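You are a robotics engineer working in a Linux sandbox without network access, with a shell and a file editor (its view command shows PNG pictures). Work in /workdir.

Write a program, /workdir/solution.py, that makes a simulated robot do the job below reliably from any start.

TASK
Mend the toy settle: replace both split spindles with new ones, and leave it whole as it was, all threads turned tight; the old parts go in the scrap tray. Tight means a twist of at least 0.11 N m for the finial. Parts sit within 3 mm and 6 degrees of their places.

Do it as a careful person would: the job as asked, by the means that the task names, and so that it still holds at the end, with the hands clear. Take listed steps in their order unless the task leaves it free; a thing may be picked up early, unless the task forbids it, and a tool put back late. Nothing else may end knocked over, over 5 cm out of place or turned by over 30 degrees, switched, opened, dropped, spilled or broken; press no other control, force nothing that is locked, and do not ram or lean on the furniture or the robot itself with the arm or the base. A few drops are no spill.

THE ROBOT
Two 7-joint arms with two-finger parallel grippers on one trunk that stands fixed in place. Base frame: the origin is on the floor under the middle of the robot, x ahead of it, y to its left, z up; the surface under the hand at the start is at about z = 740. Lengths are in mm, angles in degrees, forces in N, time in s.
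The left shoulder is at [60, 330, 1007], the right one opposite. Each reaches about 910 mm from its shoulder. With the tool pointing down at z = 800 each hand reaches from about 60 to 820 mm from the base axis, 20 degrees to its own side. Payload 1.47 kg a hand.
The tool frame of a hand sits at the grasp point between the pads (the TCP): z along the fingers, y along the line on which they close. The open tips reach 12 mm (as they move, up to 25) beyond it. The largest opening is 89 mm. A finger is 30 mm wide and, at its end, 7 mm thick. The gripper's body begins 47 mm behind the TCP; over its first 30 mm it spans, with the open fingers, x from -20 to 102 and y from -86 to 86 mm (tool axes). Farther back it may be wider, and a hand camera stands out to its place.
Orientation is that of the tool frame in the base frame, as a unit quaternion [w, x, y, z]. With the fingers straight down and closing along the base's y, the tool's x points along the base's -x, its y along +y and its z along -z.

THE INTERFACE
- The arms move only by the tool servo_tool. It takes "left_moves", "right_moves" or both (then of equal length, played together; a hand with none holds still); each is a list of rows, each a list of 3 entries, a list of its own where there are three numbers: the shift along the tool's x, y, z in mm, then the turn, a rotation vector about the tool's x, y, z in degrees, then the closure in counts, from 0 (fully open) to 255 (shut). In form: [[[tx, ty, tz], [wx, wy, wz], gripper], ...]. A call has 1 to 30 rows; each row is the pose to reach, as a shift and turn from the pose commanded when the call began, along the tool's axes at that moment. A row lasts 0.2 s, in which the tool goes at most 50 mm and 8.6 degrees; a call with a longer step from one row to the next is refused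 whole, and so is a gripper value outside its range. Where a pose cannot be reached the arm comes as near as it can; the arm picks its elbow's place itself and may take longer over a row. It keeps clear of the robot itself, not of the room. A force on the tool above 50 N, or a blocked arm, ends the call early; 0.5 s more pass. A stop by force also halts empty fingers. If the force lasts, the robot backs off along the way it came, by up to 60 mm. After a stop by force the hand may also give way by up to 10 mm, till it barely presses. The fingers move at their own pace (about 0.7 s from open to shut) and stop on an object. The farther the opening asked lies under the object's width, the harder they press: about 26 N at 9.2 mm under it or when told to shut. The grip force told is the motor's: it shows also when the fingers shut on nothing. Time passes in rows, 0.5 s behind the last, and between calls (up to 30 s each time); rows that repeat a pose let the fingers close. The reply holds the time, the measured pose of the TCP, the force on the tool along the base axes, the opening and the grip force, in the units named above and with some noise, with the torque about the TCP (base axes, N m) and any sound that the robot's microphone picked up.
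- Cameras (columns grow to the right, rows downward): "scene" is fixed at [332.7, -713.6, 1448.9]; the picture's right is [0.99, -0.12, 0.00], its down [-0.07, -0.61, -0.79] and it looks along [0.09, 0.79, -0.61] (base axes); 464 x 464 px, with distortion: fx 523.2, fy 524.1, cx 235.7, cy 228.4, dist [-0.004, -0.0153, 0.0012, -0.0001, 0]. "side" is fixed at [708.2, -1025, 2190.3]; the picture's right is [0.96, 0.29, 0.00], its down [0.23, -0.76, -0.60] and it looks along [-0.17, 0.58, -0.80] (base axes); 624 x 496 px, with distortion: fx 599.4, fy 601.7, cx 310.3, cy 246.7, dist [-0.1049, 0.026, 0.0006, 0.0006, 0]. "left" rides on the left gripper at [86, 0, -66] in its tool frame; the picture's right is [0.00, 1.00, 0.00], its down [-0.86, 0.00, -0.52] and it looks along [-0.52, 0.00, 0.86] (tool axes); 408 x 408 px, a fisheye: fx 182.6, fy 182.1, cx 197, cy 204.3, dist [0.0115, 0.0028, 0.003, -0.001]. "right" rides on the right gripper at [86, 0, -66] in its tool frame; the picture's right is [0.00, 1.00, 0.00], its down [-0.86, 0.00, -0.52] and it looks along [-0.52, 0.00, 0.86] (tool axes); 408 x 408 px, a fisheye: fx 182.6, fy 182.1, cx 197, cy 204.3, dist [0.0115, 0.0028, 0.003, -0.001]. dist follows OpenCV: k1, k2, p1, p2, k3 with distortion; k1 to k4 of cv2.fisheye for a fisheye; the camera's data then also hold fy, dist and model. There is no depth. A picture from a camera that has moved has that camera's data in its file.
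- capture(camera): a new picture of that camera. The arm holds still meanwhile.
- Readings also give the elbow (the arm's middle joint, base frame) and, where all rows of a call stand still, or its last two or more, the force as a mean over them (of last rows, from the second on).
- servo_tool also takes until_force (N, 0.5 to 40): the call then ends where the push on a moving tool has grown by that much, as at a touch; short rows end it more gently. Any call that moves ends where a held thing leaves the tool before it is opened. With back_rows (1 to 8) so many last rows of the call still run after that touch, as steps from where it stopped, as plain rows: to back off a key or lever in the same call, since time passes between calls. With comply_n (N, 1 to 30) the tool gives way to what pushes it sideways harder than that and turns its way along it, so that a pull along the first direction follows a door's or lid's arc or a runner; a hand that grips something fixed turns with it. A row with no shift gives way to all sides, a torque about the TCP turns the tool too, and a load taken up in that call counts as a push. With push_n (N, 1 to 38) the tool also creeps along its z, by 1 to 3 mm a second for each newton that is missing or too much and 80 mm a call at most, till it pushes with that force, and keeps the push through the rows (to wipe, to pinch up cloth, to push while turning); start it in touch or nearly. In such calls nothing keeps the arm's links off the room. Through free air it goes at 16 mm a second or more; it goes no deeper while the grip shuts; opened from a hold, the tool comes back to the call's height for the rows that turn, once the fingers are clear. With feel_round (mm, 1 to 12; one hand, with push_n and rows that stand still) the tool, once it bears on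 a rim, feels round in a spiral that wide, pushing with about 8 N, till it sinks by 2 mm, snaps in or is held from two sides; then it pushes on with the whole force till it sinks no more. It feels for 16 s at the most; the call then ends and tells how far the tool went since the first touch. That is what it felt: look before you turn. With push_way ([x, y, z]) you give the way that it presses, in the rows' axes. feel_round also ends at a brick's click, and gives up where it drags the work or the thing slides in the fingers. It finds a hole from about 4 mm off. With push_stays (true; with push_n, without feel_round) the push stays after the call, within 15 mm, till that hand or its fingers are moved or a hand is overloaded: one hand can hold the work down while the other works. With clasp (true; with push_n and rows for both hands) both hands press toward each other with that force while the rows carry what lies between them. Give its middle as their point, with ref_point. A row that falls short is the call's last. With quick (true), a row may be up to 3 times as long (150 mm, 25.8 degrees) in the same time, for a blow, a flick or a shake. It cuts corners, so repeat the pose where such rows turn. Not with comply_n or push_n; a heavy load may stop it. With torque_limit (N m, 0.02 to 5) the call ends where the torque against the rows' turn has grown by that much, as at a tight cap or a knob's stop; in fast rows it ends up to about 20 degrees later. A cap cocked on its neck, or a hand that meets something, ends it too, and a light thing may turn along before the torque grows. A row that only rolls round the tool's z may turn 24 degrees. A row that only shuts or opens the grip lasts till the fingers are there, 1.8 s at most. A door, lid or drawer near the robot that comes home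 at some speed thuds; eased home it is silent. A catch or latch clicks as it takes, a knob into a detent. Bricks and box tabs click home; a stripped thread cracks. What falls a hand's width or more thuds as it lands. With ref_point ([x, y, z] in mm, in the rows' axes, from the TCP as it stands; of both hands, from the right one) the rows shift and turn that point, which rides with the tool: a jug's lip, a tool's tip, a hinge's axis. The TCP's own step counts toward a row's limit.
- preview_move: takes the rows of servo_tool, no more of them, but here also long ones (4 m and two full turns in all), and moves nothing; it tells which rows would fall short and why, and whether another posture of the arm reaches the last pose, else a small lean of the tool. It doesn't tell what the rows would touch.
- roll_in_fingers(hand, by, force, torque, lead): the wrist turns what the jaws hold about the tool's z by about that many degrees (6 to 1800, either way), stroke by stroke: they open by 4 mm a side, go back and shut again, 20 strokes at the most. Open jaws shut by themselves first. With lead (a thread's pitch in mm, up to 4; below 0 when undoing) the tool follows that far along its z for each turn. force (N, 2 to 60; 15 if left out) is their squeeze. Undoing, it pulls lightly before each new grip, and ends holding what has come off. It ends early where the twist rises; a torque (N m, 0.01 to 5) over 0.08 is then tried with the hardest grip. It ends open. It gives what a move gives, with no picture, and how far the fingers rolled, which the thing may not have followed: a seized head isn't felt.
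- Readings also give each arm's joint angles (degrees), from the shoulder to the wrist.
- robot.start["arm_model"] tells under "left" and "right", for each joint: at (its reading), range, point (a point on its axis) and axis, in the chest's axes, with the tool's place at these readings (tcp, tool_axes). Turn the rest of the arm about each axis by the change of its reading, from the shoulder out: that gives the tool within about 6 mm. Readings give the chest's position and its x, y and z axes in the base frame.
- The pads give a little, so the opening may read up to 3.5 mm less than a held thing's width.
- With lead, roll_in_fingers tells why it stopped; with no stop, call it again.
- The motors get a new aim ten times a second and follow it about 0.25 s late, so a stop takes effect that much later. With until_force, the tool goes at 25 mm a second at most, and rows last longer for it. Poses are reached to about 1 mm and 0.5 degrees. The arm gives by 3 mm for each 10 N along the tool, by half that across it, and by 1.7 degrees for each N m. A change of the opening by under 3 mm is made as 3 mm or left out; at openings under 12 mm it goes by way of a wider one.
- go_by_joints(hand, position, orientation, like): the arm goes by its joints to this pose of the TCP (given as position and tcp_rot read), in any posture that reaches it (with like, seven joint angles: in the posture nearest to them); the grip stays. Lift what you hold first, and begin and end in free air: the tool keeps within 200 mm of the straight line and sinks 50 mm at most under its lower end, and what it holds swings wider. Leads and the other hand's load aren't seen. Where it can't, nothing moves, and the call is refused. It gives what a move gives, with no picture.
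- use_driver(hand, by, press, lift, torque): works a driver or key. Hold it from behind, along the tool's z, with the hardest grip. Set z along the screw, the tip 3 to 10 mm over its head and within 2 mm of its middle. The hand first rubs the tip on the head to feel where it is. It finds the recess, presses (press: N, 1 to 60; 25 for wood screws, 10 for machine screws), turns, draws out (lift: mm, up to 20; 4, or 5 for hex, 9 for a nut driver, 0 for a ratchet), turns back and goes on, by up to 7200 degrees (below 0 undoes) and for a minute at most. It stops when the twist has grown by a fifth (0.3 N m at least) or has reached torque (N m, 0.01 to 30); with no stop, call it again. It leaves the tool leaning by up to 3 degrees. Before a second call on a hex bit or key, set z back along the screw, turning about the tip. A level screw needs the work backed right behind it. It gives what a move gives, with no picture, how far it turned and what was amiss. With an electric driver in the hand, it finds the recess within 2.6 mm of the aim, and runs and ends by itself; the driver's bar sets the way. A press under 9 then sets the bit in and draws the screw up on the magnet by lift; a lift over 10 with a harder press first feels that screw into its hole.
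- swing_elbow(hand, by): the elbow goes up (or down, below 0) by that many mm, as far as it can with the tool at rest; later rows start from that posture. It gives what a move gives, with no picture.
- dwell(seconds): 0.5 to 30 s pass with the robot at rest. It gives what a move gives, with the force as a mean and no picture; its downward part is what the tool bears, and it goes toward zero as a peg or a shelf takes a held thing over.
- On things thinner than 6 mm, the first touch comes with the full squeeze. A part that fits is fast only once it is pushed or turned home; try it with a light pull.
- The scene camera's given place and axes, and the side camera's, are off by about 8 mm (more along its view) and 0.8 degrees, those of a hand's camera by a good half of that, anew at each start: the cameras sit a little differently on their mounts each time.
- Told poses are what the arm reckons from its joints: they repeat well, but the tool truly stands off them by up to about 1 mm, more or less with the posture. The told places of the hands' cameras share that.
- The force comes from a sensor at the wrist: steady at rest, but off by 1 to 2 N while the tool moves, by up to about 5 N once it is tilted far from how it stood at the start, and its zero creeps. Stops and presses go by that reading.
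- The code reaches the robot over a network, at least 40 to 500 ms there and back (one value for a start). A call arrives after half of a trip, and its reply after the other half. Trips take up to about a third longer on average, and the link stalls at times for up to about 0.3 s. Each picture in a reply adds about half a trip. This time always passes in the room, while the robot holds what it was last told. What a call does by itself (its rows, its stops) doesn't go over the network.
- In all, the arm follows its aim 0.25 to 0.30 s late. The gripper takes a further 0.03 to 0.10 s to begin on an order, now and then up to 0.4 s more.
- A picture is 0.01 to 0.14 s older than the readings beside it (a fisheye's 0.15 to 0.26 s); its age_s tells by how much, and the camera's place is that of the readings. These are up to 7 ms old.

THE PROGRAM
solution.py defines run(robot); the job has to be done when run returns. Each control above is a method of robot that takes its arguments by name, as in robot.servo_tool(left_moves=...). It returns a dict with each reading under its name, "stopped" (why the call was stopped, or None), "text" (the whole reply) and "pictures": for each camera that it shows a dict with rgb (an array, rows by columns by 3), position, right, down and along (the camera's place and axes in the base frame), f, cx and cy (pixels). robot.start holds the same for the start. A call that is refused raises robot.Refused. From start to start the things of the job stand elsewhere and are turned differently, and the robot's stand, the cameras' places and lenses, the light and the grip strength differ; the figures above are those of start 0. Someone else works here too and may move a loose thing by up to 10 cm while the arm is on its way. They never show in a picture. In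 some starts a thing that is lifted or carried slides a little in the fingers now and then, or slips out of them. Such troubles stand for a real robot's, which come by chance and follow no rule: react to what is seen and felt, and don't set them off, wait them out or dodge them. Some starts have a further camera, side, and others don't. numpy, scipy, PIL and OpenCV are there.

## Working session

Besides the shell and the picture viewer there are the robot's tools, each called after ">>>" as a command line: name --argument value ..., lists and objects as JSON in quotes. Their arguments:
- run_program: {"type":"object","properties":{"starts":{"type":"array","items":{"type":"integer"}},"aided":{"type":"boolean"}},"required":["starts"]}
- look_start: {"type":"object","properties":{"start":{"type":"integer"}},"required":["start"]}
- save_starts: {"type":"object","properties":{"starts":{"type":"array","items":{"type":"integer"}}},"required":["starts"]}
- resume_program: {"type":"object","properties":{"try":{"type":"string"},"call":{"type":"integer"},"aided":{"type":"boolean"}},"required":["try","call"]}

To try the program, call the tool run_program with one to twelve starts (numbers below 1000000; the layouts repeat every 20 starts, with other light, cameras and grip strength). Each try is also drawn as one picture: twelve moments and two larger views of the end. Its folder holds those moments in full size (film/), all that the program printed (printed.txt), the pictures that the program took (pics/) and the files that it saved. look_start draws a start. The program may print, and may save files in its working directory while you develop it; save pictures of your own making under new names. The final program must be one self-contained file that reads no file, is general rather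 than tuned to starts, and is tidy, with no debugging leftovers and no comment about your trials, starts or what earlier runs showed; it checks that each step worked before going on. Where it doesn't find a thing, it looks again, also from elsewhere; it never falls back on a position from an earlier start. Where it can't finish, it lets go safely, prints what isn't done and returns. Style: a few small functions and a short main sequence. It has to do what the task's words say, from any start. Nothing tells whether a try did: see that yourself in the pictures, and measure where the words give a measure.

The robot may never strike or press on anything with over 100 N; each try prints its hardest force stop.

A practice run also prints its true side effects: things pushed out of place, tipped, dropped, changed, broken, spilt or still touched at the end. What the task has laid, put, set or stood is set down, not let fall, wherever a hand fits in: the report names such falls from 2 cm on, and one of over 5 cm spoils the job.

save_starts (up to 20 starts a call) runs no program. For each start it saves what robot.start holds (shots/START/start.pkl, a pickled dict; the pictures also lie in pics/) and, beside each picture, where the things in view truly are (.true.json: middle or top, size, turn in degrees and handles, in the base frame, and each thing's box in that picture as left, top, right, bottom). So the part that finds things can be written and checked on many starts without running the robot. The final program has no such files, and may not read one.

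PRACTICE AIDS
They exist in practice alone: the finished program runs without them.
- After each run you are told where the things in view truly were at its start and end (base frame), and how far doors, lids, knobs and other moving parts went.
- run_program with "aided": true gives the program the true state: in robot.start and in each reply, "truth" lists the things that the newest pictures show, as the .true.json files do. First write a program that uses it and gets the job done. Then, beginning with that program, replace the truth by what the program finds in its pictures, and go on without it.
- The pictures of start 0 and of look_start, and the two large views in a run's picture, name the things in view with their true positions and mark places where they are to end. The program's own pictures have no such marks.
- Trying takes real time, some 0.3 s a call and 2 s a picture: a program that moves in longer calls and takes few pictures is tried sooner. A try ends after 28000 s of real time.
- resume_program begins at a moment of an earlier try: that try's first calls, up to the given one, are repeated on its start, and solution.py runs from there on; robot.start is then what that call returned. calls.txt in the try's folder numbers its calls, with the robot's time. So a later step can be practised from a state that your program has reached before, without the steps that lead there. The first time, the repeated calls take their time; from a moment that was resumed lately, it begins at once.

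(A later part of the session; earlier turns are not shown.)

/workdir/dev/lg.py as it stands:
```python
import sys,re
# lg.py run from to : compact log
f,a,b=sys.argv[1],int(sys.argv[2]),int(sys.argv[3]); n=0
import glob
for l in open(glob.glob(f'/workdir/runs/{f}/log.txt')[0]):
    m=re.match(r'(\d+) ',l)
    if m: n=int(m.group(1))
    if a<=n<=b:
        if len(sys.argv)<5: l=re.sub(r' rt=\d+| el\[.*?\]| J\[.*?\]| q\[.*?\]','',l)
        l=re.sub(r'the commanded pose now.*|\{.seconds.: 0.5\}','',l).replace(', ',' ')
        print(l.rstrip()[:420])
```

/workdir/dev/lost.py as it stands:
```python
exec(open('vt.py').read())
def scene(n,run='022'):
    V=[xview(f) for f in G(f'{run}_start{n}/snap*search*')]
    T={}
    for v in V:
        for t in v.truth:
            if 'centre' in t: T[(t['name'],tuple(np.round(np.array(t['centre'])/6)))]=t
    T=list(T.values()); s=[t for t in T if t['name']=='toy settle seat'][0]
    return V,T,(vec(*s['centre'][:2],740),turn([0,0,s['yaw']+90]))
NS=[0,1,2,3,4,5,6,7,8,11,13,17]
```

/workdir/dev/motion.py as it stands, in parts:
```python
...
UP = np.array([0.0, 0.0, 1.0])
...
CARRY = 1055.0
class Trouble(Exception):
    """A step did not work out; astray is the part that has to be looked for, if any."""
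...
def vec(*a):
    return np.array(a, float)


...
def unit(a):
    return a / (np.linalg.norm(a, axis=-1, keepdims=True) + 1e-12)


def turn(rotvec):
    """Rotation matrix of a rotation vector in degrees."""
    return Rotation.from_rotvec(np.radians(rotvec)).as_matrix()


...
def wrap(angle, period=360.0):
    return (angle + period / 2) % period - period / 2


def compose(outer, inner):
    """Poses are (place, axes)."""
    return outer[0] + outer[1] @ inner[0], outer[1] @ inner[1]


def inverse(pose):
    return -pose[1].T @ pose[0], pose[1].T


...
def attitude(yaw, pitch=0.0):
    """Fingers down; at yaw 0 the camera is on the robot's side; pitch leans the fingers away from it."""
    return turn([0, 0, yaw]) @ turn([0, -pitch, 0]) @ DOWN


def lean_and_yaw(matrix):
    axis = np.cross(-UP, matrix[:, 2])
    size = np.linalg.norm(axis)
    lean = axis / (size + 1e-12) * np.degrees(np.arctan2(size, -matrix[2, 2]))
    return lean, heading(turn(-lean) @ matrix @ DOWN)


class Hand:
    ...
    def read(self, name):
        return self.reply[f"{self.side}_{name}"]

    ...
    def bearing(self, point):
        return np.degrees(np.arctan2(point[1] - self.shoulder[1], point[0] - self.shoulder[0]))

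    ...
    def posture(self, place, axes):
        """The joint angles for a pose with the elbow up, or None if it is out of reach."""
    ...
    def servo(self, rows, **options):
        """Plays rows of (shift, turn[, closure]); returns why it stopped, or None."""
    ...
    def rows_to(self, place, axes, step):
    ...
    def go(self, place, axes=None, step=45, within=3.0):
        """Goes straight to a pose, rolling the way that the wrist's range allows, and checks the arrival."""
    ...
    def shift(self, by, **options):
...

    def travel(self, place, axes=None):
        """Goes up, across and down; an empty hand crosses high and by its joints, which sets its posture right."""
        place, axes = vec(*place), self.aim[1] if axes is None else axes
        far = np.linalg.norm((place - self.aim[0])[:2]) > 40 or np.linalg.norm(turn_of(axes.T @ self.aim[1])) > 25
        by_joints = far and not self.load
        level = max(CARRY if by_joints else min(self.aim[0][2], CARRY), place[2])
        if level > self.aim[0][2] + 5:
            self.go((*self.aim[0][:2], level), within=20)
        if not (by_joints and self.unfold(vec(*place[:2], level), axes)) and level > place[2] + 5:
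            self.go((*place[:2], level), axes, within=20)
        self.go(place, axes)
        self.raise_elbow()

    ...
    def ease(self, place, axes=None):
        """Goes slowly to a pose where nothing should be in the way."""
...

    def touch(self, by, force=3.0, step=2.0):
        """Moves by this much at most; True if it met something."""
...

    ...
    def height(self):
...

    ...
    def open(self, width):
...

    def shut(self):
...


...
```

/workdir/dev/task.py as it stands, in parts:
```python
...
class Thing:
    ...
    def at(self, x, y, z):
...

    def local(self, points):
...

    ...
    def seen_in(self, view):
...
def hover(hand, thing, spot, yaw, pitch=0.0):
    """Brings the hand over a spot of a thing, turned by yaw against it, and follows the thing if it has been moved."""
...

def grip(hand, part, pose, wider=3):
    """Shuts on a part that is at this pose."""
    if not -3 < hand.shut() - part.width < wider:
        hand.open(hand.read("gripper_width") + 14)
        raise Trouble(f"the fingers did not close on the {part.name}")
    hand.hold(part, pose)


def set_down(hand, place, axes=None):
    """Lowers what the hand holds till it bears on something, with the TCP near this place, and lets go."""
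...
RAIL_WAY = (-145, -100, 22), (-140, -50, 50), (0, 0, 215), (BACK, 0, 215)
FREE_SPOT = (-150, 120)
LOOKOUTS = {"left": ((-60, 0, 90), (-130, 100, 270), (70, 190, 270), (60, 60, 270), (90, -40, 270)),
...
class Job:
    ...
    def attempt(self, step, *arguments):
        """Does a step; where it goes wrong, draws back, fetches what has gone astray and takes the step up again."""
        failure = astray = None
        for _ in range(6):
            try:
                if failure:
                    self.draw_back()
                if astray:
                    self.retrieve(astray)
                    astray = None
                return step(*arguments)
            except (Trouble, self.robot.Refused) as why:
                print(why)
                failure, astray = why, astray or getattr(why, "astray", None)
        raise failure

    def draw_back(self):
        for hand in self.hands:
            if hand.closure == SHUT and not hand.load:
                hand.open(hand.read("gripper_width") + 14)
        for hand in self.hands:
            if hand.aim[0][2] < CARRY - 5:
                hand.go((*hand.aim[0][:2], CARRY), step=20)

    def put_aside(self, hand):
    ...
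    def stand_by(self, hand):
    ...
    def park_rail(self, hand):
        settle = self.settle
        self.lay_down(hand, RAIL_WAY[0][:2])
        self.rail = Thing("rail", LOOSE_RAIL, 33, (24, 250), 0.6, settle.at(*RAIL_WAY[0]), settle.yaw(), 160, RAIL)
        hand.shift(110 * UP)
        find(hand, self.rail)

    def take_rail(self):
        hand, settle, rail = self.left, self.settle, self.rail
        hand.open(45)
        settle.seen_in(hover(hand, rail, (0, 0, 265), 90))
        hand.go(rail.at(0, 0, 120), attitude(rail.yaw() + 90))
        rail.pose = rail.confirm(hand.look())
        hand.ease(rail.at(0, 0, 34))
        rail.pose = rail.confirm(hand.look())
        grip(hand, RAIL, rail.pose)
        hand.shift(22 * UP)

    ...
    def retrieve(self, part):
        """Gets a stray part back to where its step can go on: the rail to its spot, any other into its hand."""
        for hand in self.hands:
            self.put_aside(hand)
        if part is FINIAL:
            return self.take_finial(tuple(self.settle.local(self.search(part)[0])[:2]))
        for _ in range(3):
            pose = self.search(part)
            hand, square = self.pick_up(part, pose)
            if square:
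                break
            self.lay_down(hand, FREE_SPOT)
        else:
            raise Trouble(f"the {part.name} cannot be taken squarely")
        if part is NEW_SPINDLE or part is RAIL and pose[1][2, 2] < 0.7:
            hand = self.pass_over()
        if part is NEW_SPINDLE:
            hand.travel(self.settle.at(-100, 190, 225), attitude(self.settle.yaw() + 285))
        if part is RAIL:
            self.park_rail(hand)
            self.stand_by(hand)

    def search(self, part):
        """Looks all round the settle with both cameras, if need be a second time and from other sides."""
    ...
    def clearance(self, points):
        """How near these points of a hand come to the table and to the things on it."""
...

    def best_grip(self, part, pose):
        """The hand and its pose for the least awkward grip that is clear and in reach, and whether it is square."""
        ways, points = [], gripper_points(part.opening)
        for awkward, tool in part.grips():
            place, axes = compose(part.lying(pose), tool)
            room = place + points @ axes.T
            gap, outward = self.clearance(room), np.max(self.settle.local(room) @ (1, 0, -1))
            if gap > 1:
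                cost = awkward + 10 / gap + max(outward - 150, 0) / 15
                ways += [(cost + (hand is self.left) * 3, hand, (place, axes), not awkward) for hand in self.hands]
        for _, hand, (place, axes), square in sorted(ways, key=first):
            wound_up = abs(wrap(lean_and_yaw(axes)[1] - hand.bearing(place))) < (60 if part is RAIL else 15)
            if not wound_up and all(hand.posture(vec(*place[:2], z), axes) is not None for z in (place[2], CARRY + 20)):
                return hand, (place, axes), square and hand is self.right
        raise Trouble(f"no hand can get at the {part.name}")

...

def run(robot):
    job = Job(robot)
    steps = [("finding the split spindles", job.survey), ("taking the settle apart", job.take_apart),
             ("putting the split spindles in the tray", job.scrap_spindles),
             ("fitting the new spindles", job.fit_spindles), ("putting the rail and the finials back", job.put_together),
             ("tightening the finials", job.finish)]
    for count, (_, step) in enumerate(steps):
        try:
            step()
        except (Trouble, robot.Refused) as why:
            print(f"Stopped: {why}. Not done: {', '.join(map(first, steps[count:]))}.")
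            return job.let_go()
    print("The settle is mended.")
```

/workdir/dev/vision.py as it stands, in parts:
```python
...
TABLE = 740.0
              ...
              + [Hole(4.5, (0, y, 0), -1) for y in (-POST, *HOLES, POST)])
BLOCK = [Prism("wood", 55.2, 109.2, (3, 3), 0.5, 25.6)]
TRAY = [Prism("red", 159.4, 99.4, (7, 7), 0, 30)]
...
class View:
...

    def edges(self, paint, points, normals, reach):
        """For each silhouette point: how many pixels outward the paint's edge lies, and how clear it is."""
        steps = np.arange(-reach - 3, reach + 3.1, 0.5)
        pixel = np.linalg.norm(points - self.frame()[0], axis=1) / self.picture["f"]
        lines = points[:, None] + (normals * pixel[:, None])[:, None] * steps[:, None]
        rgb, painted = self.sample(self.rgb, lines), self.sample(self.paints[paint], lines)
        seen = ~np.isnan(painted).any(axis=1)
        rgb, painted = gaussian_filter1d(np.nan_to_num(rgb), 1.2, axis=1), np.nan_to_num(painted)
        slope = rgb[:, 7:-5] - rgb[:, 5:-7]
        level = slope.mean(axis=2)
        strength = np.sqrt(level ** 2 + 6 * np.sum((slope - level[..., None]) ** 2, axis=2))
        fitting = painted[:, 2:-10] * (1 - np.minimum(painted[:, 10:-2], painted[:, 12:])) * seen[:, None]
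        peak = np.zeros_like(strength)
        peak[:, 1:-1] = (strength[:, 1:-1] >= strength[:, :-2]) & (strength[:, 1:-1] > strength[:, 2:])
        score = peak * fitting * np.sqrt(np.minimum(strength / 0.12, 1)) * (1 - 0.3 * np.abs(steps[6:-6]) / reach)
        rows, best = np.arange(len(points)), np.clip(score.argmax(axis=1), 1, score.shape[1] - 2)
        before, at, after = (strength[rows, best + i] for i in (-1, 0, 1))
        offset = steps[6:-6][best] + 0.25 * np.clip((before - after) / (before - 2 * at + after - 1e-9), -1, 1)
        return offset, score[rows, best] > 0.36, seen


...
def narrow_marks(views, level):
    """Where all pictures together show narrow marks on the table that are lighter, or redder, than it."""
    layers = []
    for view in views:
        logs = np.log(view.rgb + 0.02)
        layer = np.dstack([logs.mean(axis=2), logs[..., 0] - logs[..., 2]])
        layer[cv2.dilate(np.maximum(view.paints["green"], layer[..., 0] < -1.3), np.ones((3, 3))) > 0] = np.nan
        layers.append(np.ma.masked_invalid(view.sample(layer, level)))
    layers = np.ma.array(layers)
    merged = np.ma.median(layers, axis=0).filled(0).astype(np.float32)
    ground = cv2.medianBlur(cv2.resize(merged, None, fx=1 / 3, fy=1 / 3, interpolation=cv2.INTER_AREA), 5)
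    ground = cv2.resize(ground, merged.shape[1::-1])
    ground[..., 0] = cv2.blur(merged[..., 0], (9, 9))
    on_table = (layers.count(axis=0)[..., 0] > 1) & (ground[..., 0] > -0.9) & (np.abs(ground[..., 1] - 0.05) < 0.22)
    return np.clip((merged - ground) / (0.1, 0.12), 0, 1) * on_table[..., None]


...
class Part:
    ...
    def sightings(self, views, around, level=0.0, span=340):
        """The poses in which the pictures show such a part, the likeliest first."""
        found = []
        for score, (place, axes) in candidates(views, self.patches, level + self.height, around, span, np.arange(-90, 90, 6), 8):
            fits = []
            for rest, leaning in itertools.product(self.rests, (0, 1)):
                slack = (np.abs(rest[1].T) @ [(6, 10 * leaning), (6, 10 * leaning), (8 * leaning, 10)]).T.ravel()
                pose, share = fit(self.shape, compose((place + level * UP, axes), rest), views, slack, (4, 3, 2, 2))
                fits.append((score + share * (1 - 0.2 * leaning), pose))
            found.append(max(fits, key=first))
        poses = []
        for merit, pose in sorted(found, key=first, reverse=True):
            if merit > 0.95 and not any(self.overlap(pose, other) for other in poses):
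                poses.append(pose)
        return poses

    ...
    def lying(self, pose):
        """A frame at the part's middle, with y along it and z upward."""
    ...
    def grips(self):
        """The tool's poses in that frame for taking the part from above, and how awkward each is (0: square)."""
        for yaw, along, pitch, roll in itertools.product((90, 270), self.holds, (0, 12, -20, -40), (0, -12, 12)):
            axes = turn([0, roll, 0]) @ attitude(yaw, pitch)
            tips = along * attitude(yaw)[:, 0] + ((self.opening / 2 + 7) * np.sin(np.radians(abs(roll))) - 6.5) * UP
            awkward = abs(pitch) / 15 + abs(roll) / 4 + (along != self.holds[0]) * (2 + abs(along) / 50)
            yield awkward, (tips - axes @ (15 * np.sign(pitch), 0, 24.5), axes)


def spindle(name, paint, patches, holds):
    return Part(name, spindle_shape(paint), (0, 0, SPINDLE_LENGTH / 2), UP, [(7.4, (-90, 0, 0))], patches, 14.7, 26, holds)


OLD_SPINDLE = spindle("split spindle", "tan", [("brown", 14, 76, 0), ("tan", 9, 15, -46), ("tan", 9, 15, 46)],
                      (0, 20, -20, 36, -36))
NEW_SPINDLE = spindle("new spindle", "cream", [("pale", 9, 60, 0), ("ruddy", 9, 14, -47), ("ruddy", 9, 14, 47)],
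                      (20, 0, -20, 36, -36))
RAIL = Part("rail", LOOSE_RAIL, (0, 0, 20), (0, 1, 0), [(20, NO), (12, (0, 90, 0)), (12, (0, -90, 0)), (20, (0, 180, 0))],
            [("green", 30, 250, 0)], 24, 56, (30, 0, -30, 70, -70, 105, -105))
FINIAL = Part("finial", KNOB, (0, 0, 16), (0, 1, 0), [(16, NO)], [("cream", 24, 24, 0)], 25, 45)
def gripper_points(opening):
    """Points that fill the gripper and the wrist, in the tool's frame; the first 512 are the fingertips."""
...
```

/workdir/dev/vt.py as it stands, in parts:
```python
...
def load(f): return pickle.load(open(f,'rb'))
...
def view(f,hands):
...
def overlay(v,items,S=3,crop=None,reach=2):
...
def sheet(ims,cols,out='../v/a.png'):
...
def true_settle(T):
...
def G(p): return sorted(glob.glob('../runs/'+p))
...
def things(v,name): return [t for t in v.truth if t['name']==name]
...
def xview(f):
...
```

```bash
cd /workdir; cat dev/vt.py dev/m8.py dev/tr.py; ls runs/026_start13 | grep snap | sed -n 25,50p
```

```text
import pickle,glob,json,time
from PIL import Image, ImageDraw
exec(open('motion.py').read()+open('vision.py').read())
np.set_printoptions(precision=2,suppress=True,linewidth=200)
def load(f): return pickle.load(open(f,'rb'))
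class FH:
    def __init__(s,side,start=1):
        s.side=side; s.mount=np.zeros(6); s.reply=load(f'../shots/{start}/start.pkl'); s.camera=compose(inverse(s.pose()),told_frame(s.reply['pictures'][side]))
    read=Hand.read; pose=Hand.pose
def view(f,hands):
    d=load(f); h=hands[d.get('cam','left')]; h.reply=d['read']; v=View(h,d['pic']); v.truth=d['truth']; v.name=f; return v
def overlay(v,items,S=3,crop=None,reach=2):
    im=Image.fromarray(v.picture['rgb']).resize((408*S,408*S),Image.BICUBIC); d=ImageDraw.Draw(im)
    eye=v.frame()[0]
    for shape,(p,A) in items:
        for part in shape:
            pts,n=part.outline(A.T@(eye-p)-part.at)
            if not len(pts): continue
            room=p+(pts+part.at)@A.T; off,found,seen=v.edges(part.paint,room,n@A.T,reach)
            u,w=v.pixels(room)
            for a,b,o,f in zip(u,w,off,found):
                if abs(a)<1000 and abs(b)<1000:
                    c=(255,0,255) if not f else (0,0,255) if abs(o)<0.35 else (255,0,0) if o>0 else (0,255,255)
                    x,y=(a+.5)*S-.5,(b+.5)*S-.5; d.rectangle([x-.6,y-.6,x+.6,y+.6],fill=c)
    if crop: im=im.crop([c*S for c in crop])
    ImageDraw.Draw(im).text((3,3),getattr(v,'name','')[-34:],fill=(255,255,0))
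    return im
def sheet(ims,cols,out='../v/a.png'):
    w=max(i.size[0] for i in ims);h=max(i.size[1] for i in ims); W=Image.new('RGB',(cols*w,((len(ims)+cols-1)//cols)*h))
    for i,im in enumerate(ims): W.paste(im,((i%cols)*w,(i//cols)*h))
    W.save(out)
def pp(pose): return np.r_[pose[0],turn_of(pose[1])]
FLAT=(30,30,0,0,0,10)
def true_settle(T):
    s=[t for t in T if t['name']=='toy settle seat']
    if not s: return None
    P=np.array([t['centre'][:2] for t in T if ('spindle' in t['name'] and 'block' not in t['name'] and abs(t['centre'][2]-867)<1.5 and t['tilt']==0)])
    s=s[0]; yaw=s['yaw']+90; B=turn([0,0,yaw]); c=np.array(s['centre'][:2]+[740.])
    if len(P):
        k=np.round((P-c[:2])@B[:2,1]/36)*36
        c[:2]=np.mean(np.vstack([P-k[:,None]*B[:2,1]-36*B[:2,0],c[:2]]),0)
    return c,B
def calib(files,H,shape=None,verbose=True):
    V=[view(f,H) for f in files]; pose=true_settle(V[0].truth)
    for i in range(2): pose,sh=fit(shape or SETTLE,pose,V,FLAT,calibrate=True)
    if verbose: print(pp(pose),round(sh,2),V[0].hand.mount)
    return V,pose
def G(p): return sorted(glob.glob('../runs/'+p))
def zoom(v,items,centre,half=30,S=8,**k):
    u,w=v.pixels(np.array([centre],float)); u,w=int(u[0]),int(w[0])
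    return overlay(v,items,S=S,crop=(u-half,w-half,u+half,w+half),**k)
def things(v,name): return [t for t in v.truth if t['name']==name]
I3=np.eye(3)
def cal8():
    H={'left':FH('left'),'right':FH('right')}
    for fs in (G('008*/snap_00[1-4]_cal*'),G('008*/snap_00[6-9]_cal*')): calib(fs,H,verbose=False)
    return H
class XH:
    read=Hand.read; pose=Hand.pose
def xview(f):
    d=load(f); h=XH(); h.side=d['cam']; h.reply=d['read']; h.mount=d['extra']['mount']; h.camera=d['extra']['camera']
    v=View(h,d['pic']); v.truth=d['truth']; v.name=f; return v
def tpose(t,dz): return vec(*t['centre'])-[0,0,dz],turn([0,0,t['yaw']+90])
src=open('s2.py').read().replace("exec(open('lost.py').read())","")
exec(open('lost.py').read()); exec(open('vision.py').read().replace("poses.append(pose)","poses.append(pose); MER.append(merit)")); exec(src)
import sys
from multiprocessing import Pool
SC=list(scenes()); MER=[]
def one(a):
    kind,k=a; sname,V,T,S=SC[k]; MER.clear()
    part,name={'n':(NEW_SPINDLE,'cream spindle'),'o':(OLD_SPINDLE,'split spindle'),'r':(RAIL,'crest rail'),'f':(FINIAL,'finial')}[kind]
    pass
    C=part.sightings(V,S[0],88,100) if kind=='f' else part.sightings(V,S[0])
    tr=[t for t in T if t['name']==name and (t['tilt']>30 or kind in'rf')]
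    out=f"{kind} {sname} {len(tr)} ->"
    for pose,m in list(zip(C,MER))[:4]:
        c=part.lying(pose)[0]
        e=min([vec(*t['centre'])-c for t in tr],key=np.linalg.norm) if tr else vec(99,99,99)
        out+=f" [{m:.2f} ok {np.linalg.norm(e):.1f}]" if np.linalg.norm(e)<8 else f" [{m:.2f} F {(c-S[0]).astype(int).tolist()}]"
    return out
with Pool(2) as P:
    for o in P.map(one,[(k,n) for k in sys.argv[1] for n in range(len(SC)) if k in 'no' or n<12]): print(o)
exec(open('vt.py').read())
exec(open("vision.py").read().replace("poses.append(pose)","poses.append(pose); MER.append(round(float(merit),2))")); MER=[]
from multiprocessing import Pool
_f=fit
def one(f):
    v=xview(f); t=things(v,'scrap tray')
    if not t: return
    c=vec(*t[0]['centre'][:2],740); true=[vec(*s['centre']) for s in things(v,'split spindle') if np.linalg.norm((vec(*s['centre'])-c)[:2])<60]
    S=OLD_SPINDLE.sightings([v],c,5.5,60)
    mids=[OLD_SPINDLE.lying(p)[0] for p in S]
    sh=MER[:]; MER.clear()
    return f[8:24],len(true),len(S),sh,[round(min([np.linalg.norm(m-x) for x in true]+[99]),1) for m in mids]
fs=[f for f in G('02[01]*/snap_*scrap_spindle.pkl') if load(f)['read']['right_position'][2]>1000]
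with Pool(2) as P: R=[r for r in P.map(one,fs) if r]
print(len(R))
for r in R: print(*r,'' if r[1]==r[2] else '<<<<')
snap_024_attempt.step.take_off_rail.pkl
snap_025_attempt.retrieve.search.pkl
snap_026_attempt.retrieve.search.pkl
snap_027_attempt.retrieve.search.pkl
snap_028_attempt.retrieve.search.pkl
snap_029_attempt.retrieve.search.pkl
snap_030_attempt.retrieve.search.pkl
snap_031_attempt.retrieve.search.pkl
snap_032_attempt.retrieve.search.pkl
snap_033_attempt.retrieve.search.pkl
snap_034_attempt.retrieve.search.pkl
snap_035_attempt.retrieve.search.pkl
snap_036_attempt.retrieve.search.pkl
snap_037_attempt.retrieve.search.pkl
snap_038_attempt.retrieve.search.pkl
snap_039_attempt.retrieve.search.pkl
snap_040_attempt.retrieve.search.pkl
snap_041_attempt.retrieve.search.pkl
snap_042_attempt.retrieve.search.pkl
snap_043_attempt.retrieve.search.pkl
snap_044_attempt.retrieve.search.pkl
snap_045_attempt.retrieve.search.pkl
snap_046_attempt.retrieve.search.pkl
snap_047_attempt.retrieve.search.pkl
snap_048_attempt.retrieve.search.pkl
snap_049_attempt.retrieve.search.pkl
```

```bash
cd /workdir/dev; export OMP_NUM_THREADS=1; cat > n1.py <<'E'
exec(open('vt.py').read())
V=[xview(f) for f in G('026_start13/snap_0*search.pkl')[:9]]
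t=things(V[0],'crest rail'); print(t, things(V[0],'toy settle seat'))
sheet([overlay(v,[],S=1) for v in V],3)
E
python3 n1.py; cat lost.py s2.py
```

```text
[{'name': 'crest rail', 'centre': [344.0, 124.0, 752.0], 'size': [250.0, 24.0, 40.0], 'yaw': -90.0, 'tilt': 90, 'foot_top_z': [740.0, 764.0]}] [{'name': 'toy settle seat', 'centre': [413.0, 139.0, 841.0], 'size': [250.0, 110.0, 203.0], 'yaw': -90.0, 'tilt': 0, 'foot_top_z': [740.0, 943.0]}]
exec(open('vt.py').read())
def scene(n,run='022'):
    V=[xview(f) for f in G(f'{run}_start{n}/snap*search*')]
    T={}
    for v in V:
        for t in v.truth:
            if 'centre' in t: T[(t['name'],tuple(np.round(np.array(t['centre'])/6)))]=t
    T=list(T.values()); s=[t for t in T if t['name']=='toy settle seat'][0]
    return V,T,(vec(*s['centre'][:2],740),turn([0,0,s['yaw']+90]))
NS=[0,1,2,3,4,5,6,7,8,11,13,17]
exec(open('lost.py').read())
import warnings; warnings.simplefilter('ignore')
def scenes():
    for n in NS:
        V,T,S=scene(n); yield f'22_{n}',[V[i] for i in (0,2,3,5,6,7,9)],T,S
    for n,a in ((0,0),(0,9),(1,0),(5,0),(8,0)):
        V=[xview(f) for f in G(f'023_start{n}/snap*search*')[a:a+9]]; T={}
        for v in V:
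            for t in v.truth:
                if 'centre' in t: T[(t['name'],tuple(np.round(np.array(t['centre'])/6)))]=t
        T=list(T.values()); s=[t for t in T if t['name']=='toy settle seat'][0]
        yield f'23_{n}_{a}',V,T,(vec(*s['centre'][:2],740),turn([0,0,s['yaw']+90]))
def mosaic(views,around,height,span=330,cell=1.25):
    grid=np.arange(-span,span,cell); x,y=np.meshgrid(around[0]+grid,around[1]+grid,indexing='ij')
    level=np.dstack([x,y,0*x+TABLE+height]); L=[]
    for v in views:
        hidden=cv2.dilate(((v.paints['green']>0)|(v.rgb.mean(axis=2)<0.3)).astype('uint8'),np.ones((3,3),'uint8'))
        L.append(v.sample(np.where(hidden[...,None],np.nan,np.log(v.rgb+0.02)).astype('float32'),level))
    return np.nanmedian(L,axis=0),x,y
if 0:
    ims=[]
    for name,V,T,S in scenes():
        if name in ('22_3','22_5','22_7','23_0_9'):
            t0=time.time(); M,x,y=mosaic(V,S[0],8); print(time.time()-t0)
            im=Image.fromarray(np.clip(np.exp(np.nan_to_num(M,nan=-9))*200,0,255).astype('uint8')[::-1,::-1]); ims.append(im)
    sheet(ims,2)
```

View /workdir/v/a.png

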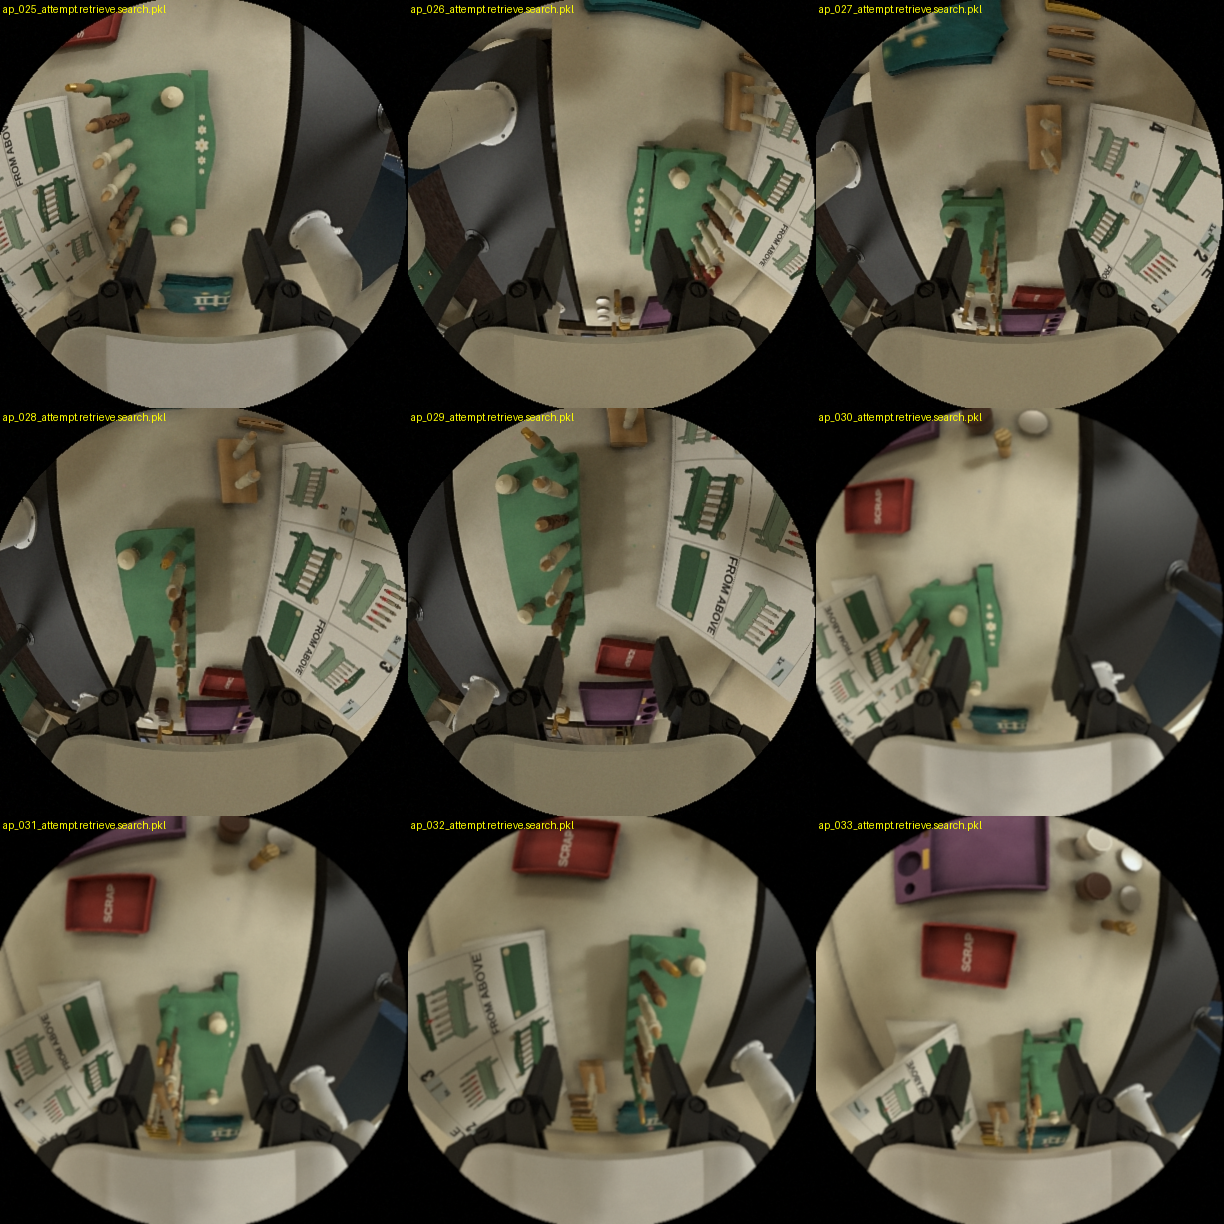

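```bash
cd /workdir/dev; export OMP_NUM_THREADS=1; cat > n2.py <<'E'
exec(open('vt.py').read())
exec(open("vision.py").read().replace("    if merit > 0.95 and","    MER.append((round(float(merit),2),pose))\n            if merit > 0.95 and")); MER=[]
from multiprocessing import Pool
BODY=np.vstack([np.mgrid[-56:56:8j,-126:126:20j,68:89:2j].reshape(3,-1).T,np.mgrid[-48:50:8j,-120:120:20j,0:1].reshape(3,-1).T])
def blank(self,points):
    pixels=np.hstack(self.pixels(points[:,None])); pixels=pixels[np.abs(pixels).max(axis=1)<1000]
    if len(pixels): cv2.fillConvexPoly(self.paints['green'],cv2.convexHull(pixels.astype(np.int32)),np.nan)
def one(a):
    run,i0,n,bl=a
    V=[xview(f) for f in G(run+'/snap_0*search.pkl')[i0:i0+n]]
    S=[true_settle(v.truth) for v in V if true_settle(v.truth)][0]
    t=[things(v,'crest rail') for v in V if things(v,'crest rail')][0][0]
    if bl:
        for v in V: blank(v,S[0]+BODY@S[1].T)
    MER.clear(); RAIL.sightings(V,S[0])
    return run,n,bl,(vec(*t['centre'])-S[0]).round(0),t['tilt'],[(m,np.linalg.norm(RAIL.lying(p)[0]-t['centre']).round(1).item(),p[1][2,2].round(1).item()) for m,p in MER[:4]]
jobs=[(r,0,n,b) for r,n in (('026_start13',9),('026_start13',18),('026_start8',9),('026_start6',9),('026_start17',9),('026_start11',9),('026_start2',9)) for b in (0,1)]
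with Pool(2) as P:
    for o in P.map(one,jobs): print(*o)
E
time python3 n2.py
```

```text
026_start13 9 0 [-68. -15.  12.] 90 [(0.86, 114.5, 1.0), (0.82, 108.1, 1.0), (0.75, 112.1, 1.0), (0.75, 301.9, -1.0)]
026_start13 9 1 [-68. -15.  12.] 90 [(1.55, 0.4, 0.0), (1.47, 0.3, 0.0), (1.46, 0.4, 0.0), (0.75, 301.9, -1.0)]
026_start13 18 0 [-68. -15.  12.] 90 [(0.87, 102.3, 0.2), (0.85, 297.2, 1.0), (0.84, 98.8, 0.3), (0.82, 296.8, 1.0)]
026_start13 18 1 [-68. -15.  12.] 90 [(1.27, 0.2, 0.0), (1.19, 0.2, 0.0), (1.19, 0.2, 0.0), (0.85, 297.2, 1.0)]
026_start8 9 0 [-80. -30.  20.] 0 [(1.46, 0.3, 1.0), (1.26, 6.8, 1.0), (1.24, 9.5, 1.0), (1.1, 20.0, 1.0)]
026_start8 9 1 [-80. -30.  20.] 0 [(1.64, 0.6, 1.0), (1.32, 22.9, 0.0), (1.31, 21.3, 0.0), (1.13, 33.1, 1.0)]
026_start6 9 0 [-89. -29.  20.] 0 [(1.32, 2.1, 1.0), (1.15, 1.0, 1.0), (1.1, 23.1, 1.0), (0.97, 22.3, 1.0)]
026_start6 9 1 [-89. -29.  20.] 0 [(1.48, 2.1, 1.0), (1.23, 23.2, 1.0), (1.18, 18.7, -0.0), (1.06, 30.8, 1.0)]
026_start17 9 0 [-100.  -36.   20.] 0 [(1.46, 1.3, 1.0), (1.25, 6.7, 1.0), (1.21, 18.0, 1.0), (1.09, 18.5, 1.0)]
026_start17 9 1 [-100.  -36.   20.] 0 [(1.62, 1.3, 1.0), (1.39, 6.4, 1.0), (1.35, 13.6, 1.0), (1.2, 14.4, 1.0)]
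026_start11 9 0 [-176.   -6.   12.] 90 [(1.37, 1.2, -0.0), (1.32, 1.1, -0.0), (1.08, 12.3, 0.0), (0.86, 217.1, 1.0)]
026_start11 9 1 [-176.   -6.   12.] 90 [(1.37, 1.1, -0.0), (1.32, 0.9, -0.0), (1.08, 12.6, 0.0), (0.96, 24.3, -0.0)]
026_start2 9 0 [-163.  -47.   12.] 90 [(1.5, 0.4, 0.0), (1.41, 0.4, 0.0), (1.39, 0.3, 0.0), (0.79, 471.4, -1.0)]
026_start2 9 1 [-163.  -47.   12.] 90 [(1.5, 0.4, 0.0), (1.41, 0.4, 0.0), (1.39, 0.3, 0.0), (1.05, 22.4, 1.0)]
real	1m43.811s
user	3m17.970s
sys	0m2.433s
```

```bash
cd /workdir/dev; python3 lg.py 026_start4 386 391 | cut -c1-200; python3 lg.py 026_start2 222 236 1 | cut -c1-260; for f in motion vision task; do cp $f.py ${f}_v5.py; done; grep -c onto_studs ../runs/026_start[0-3]/log.txt; grep -h "onto_studs" ../runs/026_start[0-3]/log.txt | grep -c capture
```

```text
386 servo  t=673.1 r [521.2 -215.9 1000.3] F[0.2 0.7 -0.7] T[-0.06 0.1 0.1] w26.3/0.0 head pan tilt: [5.1 53.1]
387 servo {'until_force': 5} t=680.5 r [522.2 -216.1 828.1] F[0.2 0.5 -1.2] T[-0.02 0.13 0.08] w26.3/0.0 head pan tilt: [5.1 53.1]
388 servo {'until_force': 3.0} t=686.4 r [521.9 -216.1 803.4] F[0.1 0.8 -1.0] T[-0.06 0.1 0.1] w26.3/0.0 head pan tilt: [5.1 53.1]
389 servo  t=687.7 r [521.8 -216.1 803.4] F[0.2 0.7 -0.9] T[-0.05 0.11 0.1] w7.8/22.8 head pan tilt: [5.1 53.1]
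      T split  [565 -227 768] 126 112
390 servo  t=688.7 r [521.8 -216.1 803.4] F[0.1 0.7 -1.0] T[-0.04 0.1 0.09] w21.5/0.1 head pan tilt: [5.1 53.1]
      T split  [565 -227 768] 136 112
!!! TROUBLE the fingers did not close on the split spindle in retrieve.pick_up.grip
391 servo  t=691.9 r [522.1 -215.9 1054.6] F[0.1 0.6 -1.6] T[-0.02 0.14 0.08] w21.5/0.1 head pan tilt: [5.1 53.1]
      T spindl [564 274 753] -81 0
222 servo {'until_force': 5} t=384.2 rt=461 r [247.1 24.0 790.6] q[-0.002 0.7 0.714 0.001] F[-0.1 -0.1 -1.2] T[0.04 -0.01 -0.01] w38.8/24.1 el[100.9 -258.1 1293.0] J[58.0 6.1 4.0 143.4 -0.5 30.5 -28.7]
      T crest  [247 -7 773] -88 90
223 servo  t=385.4 rt=462 r [247.1 24.0 790.3] q[-0.001 0.7 0.714 0.0] F[-0.2 -0.2 -1.1] T[0.06 -0.03 -0.01] w38.8/24.2 el[100.9 -257.0 1293.1] J[58.0 6.1 4.0 143.4 -0.5 30.5 -28.7]
      T crest  [247 -7 772] -88 90
224 servo  t=388.3 rt=465 r [246.5 23.6 930.4] q[-0.001 0.7 0.714 0.0] F[-0.2 0.0 -1.0] T[0.03 -0.02 -0.01] w38.8/23.6 el[53.9 -330.9 1304.9] J[57.0 -10.9 4.9 134.9 1.3 55.9 -30.1]
      T crest  [247 -8 912] -88 90
225 servo  t=389.5 rt=467 r [260.4 41.1 930.6] q[-0.002 0.7 0.714 0.001] F[-0.1 -0.1 -1.0] T[0.05 -0.01 0.0] w38.8/23.7 el[66.1 -312.9 1304.0] J[56.5 -6.7 4.9 130.6 0.9 56.0 -30.3]
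      T crest  [261 10 912] -88 90
226 servo  t=391.3 rt=469 r [260.6 41.0 930.3] q[0.0 0.985 0.172 0.003] F[0.0 0.1 -1.1] T[-0.01 -0.03 0.0] w38.8/23.7 el[63.0 -311.2 1304.0] J[51.3 -6.8 10.2 130.7 1.2 55.8 40.8]
      T crest  [231 31 912] -160 90
227 servo  t=392.5 rt=470 r [260.9 41.0 930.1] q[0.003 0.986 0.168 0.0] F[0.0 -0.1 -1.1] T[0.01 -0.04 0.0] w38.8/23.5 el[63.9 -310.2 1304.2] J[51.2 -6.5 10.2 130.3 1.0 56.3 41.4]
      T crest  [231 31 912] -160 91
228 servo  t=399.1 rt=478 r [260.1 41.1 929.4] q[-0.695 0.698 0.121 -0.121] F[0.0 -0.1 -1.0] T[-0.01 -0.05 -0.01] w38.8/23.1 el[129.1 -268.0 1290.1] J[60.5 8.9 -33.9 151.1 98.5 91.8 -68.1]
      T crest  [224 47 929] -160 1
229 servo  t=400.1 rt=479 l [466.1 299.4 1059.4] q[-0.004 -0.259 0.966 0.0] F[0.2 0.0 -0.5] T[0.01 0.04 -0.01] w66.1/0.0 el[42.0 334.2 1303.9] J[7.0 -13.6 -2.5 116.0 -0.4 78.1 -145.3]
      T crest  [224 48 930] -160 1
230 go_by {'position': [196.89510715397546 37.5838290190305 1055.0] 'orientation': [0.0 -0.17198496528696805 0.9850995745178456 0.0] 'like': [64.91624026079515 -30.568958735022072 -6.704815087648504e-14 130.71750030583024 0.004771620280776001 79.84760069742414
      T scrap  [540 -211 755] -98 0
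231 servo  t=402.9 rt=484 l [197.4 37.7 1024.1] q[-0.002 -0.173 0.985 0.001] F[-0.3 0.0 -0.1] T[-0.01 -0.02 -0.02] w66.1/0.1 el[14.1 422.9 1286.0] J[63.8 -30.5 0.8 135.7 0.6 74.8 -95.9]
232 servo {'until_force': 5} t=406.9 rt=489 l [196.9 37.7 942.2] q[-0.002 -0.173 0.985 0.001] F[-0.2 -0.1 -0.2] T[0.03 -0.02 0.0] w66.1/0.1 el[19.0 408.8 1291.0] J[63.6 -27.6 1.1 147.1 0.8 60.5 -96.0]
      T crest  [224 47 930] -160 1
233 servo  t=407.6 rt=490 l [197.1 37.7 943.5] q[-0.002 -0.173 0.985 0.0] F[0.1 -0.1 -0.3] T[0.02 0.02 -0.01] w66.1/0.0 el[19.1 409.9 1290.9] J[63.6 -27.7 1.1 147.0 0.8 60.6 -96.0]
      T crest  [224 48 930] -160 1
234 servo  t=409.0 rt=492 l [197.1 37.7 943.5] q[-0.002 -0.173 0.985 0.0] F[-0.3 0.2 -0.1] T[0.02 -0.07 0.01] w24.1/23.5 el[19.1 409.9 1290.9] J[63.6 -27.7 1.1 147.0 0.8 60.6 -95.9]
      T crest  [224 47 930] -160 1
235 servo  t=410.0 rt=494 r [260.1 41.1 929.7] q[-0.696 0.697 0.121 -0.12] F[-0.1 -0.1 0.1] T[0.0 0.0 -0.02] w56.3/0.0 el[129.1 -268.0 1290.1] J[60.5 8.8 -33.9 151.2 98.5 91.7 -68.1]
      T crest  [224 47 929] -160 1
236 servo  t=411.0 rt=495 r [283.8 -24.1 929.9] q[-0.696 0.698 0.121 -0.119] F[0.2 0.2 0.1] T[0.0 0.01 0.02] w56.3/0.0 el[139.9 -281.1 1290.1] J[52.3 9.4 -39.7 151.1 86.0 97.8 -69.0]
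../runs/026_start0/log.txt:1
../runs/026_start1/log.txt:1
../runs/026_start2/log.txt:1
../runs/026_start3/log.txt:1
4
```

```bash
cd /workdir/dev; python3 - <<'E'
def sub(f,a,b):
    t=open(f).read(); assert t.count(a)==1,(f,a,t.count(a)); open(f,'w').write(t.replace(a,b))
sub('motion.py','''    def travel(self, place, axes=None):''','''    def rise(self, level=CARRY):
        """Goes straight up; a leaning tool comes upright where the arm would fall short otherwise."""
        place = vec(*self.aim[0][:2], level)
        if level > self.aim[0][2] + 5 and self.servo(self.rows_to(place, self.aim[1], 30)):
            raise Trouble(f"the {self.side} hand was stopped on its way up: {self.reply['stopped']}")
        if self.height() < level - 20:
            self.go(place, attitude(self.yaw()), within=40)

    def travel(self, place, axes=None):''')
sub('motion.py','''        if level > self.aim[0][2] + 5:
            self.go((*self.aim[0][:2], level), within=20)
        if not (by''','''        self.rise(level)
        if not (by''')
sub('vision.py','''    def edges(self, paint''','''    def blank(self, paint, points):
        """Leaves out what a convex body, given by these points, covers of a paint."""
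        pixels = np.hstack(self.pixels(points[:, None]))
        pixels = pixels[np.abs(pixels).max(axis=1) < 1000].astype(np.int32)
        if len(pixels):
            cv2.fillConvexPoly(self.paints[paint], cv2.convexHull(pixels), np.nan)

    def edges(self, paint''')
sub('vision.py','''BLOCK = [Prism''','''SEAT_BODY = np.vstack([np.mgrid[-56:56:8j, -126:126:20j, 68:89:2j].reshape(3, -1).T,
                       np.mgrid[-48:50:8j, -120:120:20j, 0:1].reshape(3, -1).T])
BLOCK = [Prism''')
sub('vision.py','''            yield awkward, (tips - axes @ (15 * np.sign(pitch), 0, 24.5), axes)
''','''            yield awkward, (tips - axes @ (15 * np.sign(pitch), 0, 24.5), axes)

    def touches(self, level):
        """The same for pressing the shut fingertips on the part, whose middle lies at this level."""
        for yaw, along, pitch in itertools.product((0, 180), (0, 20, -20), (-35, 20)):
            axes = attitude(yaw, pitch)
            tips = vec(-5 * np.sign(axes[0, 2]), along, level)
            yield abs(along) / 10 + (pitch > 0), (tips - axes @ (15 * np.sign(pitch), 0, 24.5), axes)
''')
sub('task.py','''def grip(hand, part, pose, wider=3):
    """Shuts on a part that is at this pose."""
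    if not -3 < hand.shut() - part.width < wider:''','''def grip(hand, part, pose, thinner=3, thicker=3):
    """Shuts on a part that is at this pose."""
    if not -thinner < hand.shut() - part.width < thicker:''')
sub('task.py','''FREE_SPOT = (-150, 120)''','''FREE_SPOT = (-150, 92)''')
sub('task.py','''        for _ in range(6):
            try:''','''        for _ in range(8):
            try:''')
sub('task.py','''            if hand.aim[0][2] < CARRY - 5:
                hand.go((*hand.aim[0][:2], CARRY), step=20)
''','''            hand.rise()
''')
sub('task.py','''        self.lay_down(hand, RAIL_WAY[0][:2])
''','''        self.lay_down(hand)
''')
sub('task.py','''        settle.seen_in(hover(hand, rail, (0, 0, 265), 90))
''','''        settle.seen_in(hover(hand, rail, (0, 0, 265), 90))
        if np.any(np.abs(settle.local(rail.pose[0]) - RAIL_WAY[0]) > (12, 40, 30)):
            raise Trouble("the rail has been moved", RAIL)
''')
t=open('task.py').read()
a=t.index('        for _ in range(3):\n            pose = self.search(part)'); b=t.index('        if part is NEW_SPINDLE or part is RAIL and')
t=t[:a]+'''        for _ in range(5):
            pose = self.search(part)
            way = self.best_way(part.lying(pose), part.grips(), part.opening)
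            if way is None:
                self.draw_out(part, pose)
                continue
            hand, tool, square = way
            self.pick_up(hand, tool, part, pose)
            if square:
                break
            self.lay_down(hand)
        else:
            raise Trouble(f"the {part.name} cannot be taken squarely")
'''+t[b:]
a=t.index('    def best_grip'); b=t.index('def run(robot)')
t=t[:a]+'''    def best_way(self, frame, tools, opening):
        """Of the tool's poses in a frame, the least awkward one that is clear and in reach, or None.

        Returns the hand, the pose, and whether that is the right hand with a square grip.
        """
        ways, points = [], gripper_points(opening)
        for awkward, tool in tools:
            place, axes = compose(frame, tool)
            room = place + points @ axes.T
            gap, outward = self.clearance(room), np.max(self.settle.local(room) @ (1, 0, -1))
            if gap > 1:
                cost = awkward + 10 / gap + max(outward - 150, 0) / 15
                ways.append((cost + 3, self.left, (place, axes), False))
                if self.settle.local(place)[1] < FREE_SPOT[1] + 35:
                    ways.append((cost, self.right, (place, axes), not awkward))
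        for _, hand, (place, axes), square in sorted(ways, key=first):
            wound_up = abs(wrap(lean_and_yaw(axes)[1] - hand.bearing(place))) < (60 if opening > 40 else 15)
            if not wound_up and all(hand.posture(vec(*place[:2], z), axes) is not None for z in (place[2], CARRY + 20)):
                return hand, (place, axes), square
        return None

    def draw_out(self, part, pose):
        """Presses the fingertips on a part that lies too close to something for a grip, and draws it away."""
        lying = part.lying(pose)
        way = self.best_way(lying, part.touches(lying[0][2] - TABLE), 0)
        if way is None:
            raise Trouble(f"no hand can get at the {part.name}")
        hand, (place, axes), _ = way
        away = -unit(axes[:, 2] * (1, 1, 0))
        hand.open(0)
        hand.travel(vec(*place[:2], TABLE + 260) + 40 * away, axes)
        hand.ease(place + 40 * away + 15 * UP)
        hand.ease(place + 15 * UP)
        if hand.touch(-25 * UP, step=1):
            hand.servo(hand.rows_to(hand.aim[0] + 50 * away, axes, 3), push_n=4, push_way=(-UP @ axes).tolist())
        hand.shift(40 * UP)

    def pick_up(self, hand, tool, part, pose):
        place, axes = tool
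        hand.open(part.opening)
        hand.travel((*place[:2], TABLE + 260), axes)
        hand.ease(place + 25 * UP)
        if hand.touch(-25 * UP, step=1):
            hand.shift(2 * UP)
        grip(hand, part, pose, 8, 20)
        hand.ease(hand.aim[0] + 20 * UP)
        if part is not RAIL or self.settle.local(place)[0] > -55:
            hand.rise(TABLE + 260)

    def lay_down(self, hand):
        """Lays the held part on the table in front of the settle, lengthwise with it."""
        settle, lying = self.settle, hand.load.lying(compose(hand.pose(), hand.held))
        tool = compose(inverse(lying), hand.pose())
        spot = RAIL_WAY[0][:2] if hand.load is RAIL else FREE_SPOT
        leans_across = hand.load is not RAIL and tool[1][1, 2] * hand.sign > 0.1
        hand.shift(settle.pose[1] @ (spot[0] - settle.local(lying[0])[0], 0, 0))
        set_down(hand, *compose((settle.at(*spot, 17), turn([0, 0, settle.yaw() + 180 * leans_across])), tool))

    def pass_over(self):
        """The right hand tips its part upright, and the left takes it from above; returns the left."""
        giver, taker, part = self.right, self.left, self.right.load
        place, yaw = self.settle.at(-150, -40, 205), self.settle.yaw() + 110
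        roll = -90 if part is RAIL else 0
        flip = part is RAIL and giver.held[1][1, 2] > 0
        giver.travel(place)
        giver.go(place, attitude(yaw - roll))
        giver.go(place, attitude(yaw, 90) @ turn([0, 0, roll]))
        if flip:
            giver.roll(180)
        pose = compose(giver.pose(), giver.held)
        axes = attitude(yaw + 90 if flip else yaw - 90)
        place = pose[0] + pose[1] @ part.middle + (30 * axes[:, 0] + 14 * UP if part is RAIL else 34.5 * UP)
        taker.open(part.opening + 10)
        taker.travel(place + 80 * UP, axes)
        taker.ease(place)
        grip(taker, part, pose)
        giver.open(part.opening)
        giver.shift(-70 * giver.aim[1][:, 2])
        self.stand_by(giver)
        return taker


'''+t[b:]
open('task.py','w').write(t)
sub('task.py','''            if part is FINIAL:
                poses =''','''            for view in views:
                view.blank("green", settle.pose[0] + SEAT_BODY @ settle.pose[1].T)
            if part is FINIAL:
                poses =''')
E
grep -n "settle.seen_in(views\[0\])" -B3 -A12 task.py
```

```text
565-                    (hand.go if count else hand.travel)(settle.at(x - 40 * again, y, 260), axes)
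566-                    views.append(hand.look())
567-                self.stand_by(hand)
568:            settle.seen_in(views[0])
569-            for view in views:
570-                view.blank("green", settle.pose[0] + SEAT_BODY @ settle.pose[1].T)
571-            if part is FINIAL:
572-                poses = [pose for pose in part.sightings(views, settle.pose[0], SEAT_TOP, 110)
573-                         if all(np.linalg.norm(pose[0] - settle.at(*spot, SEAT_TOP)) > 12 for spot in self.parked)]
574-            else:
575-                poses = [pose for pose in part.sightings(views, settle.pose[0]) if not self.in_tray(pose)]
576-            if poses:
577-                return poses[0]
578-        raise Trouble(f"the {part.name} is not to be found")
579-
580-    def clearance(self, points):
```

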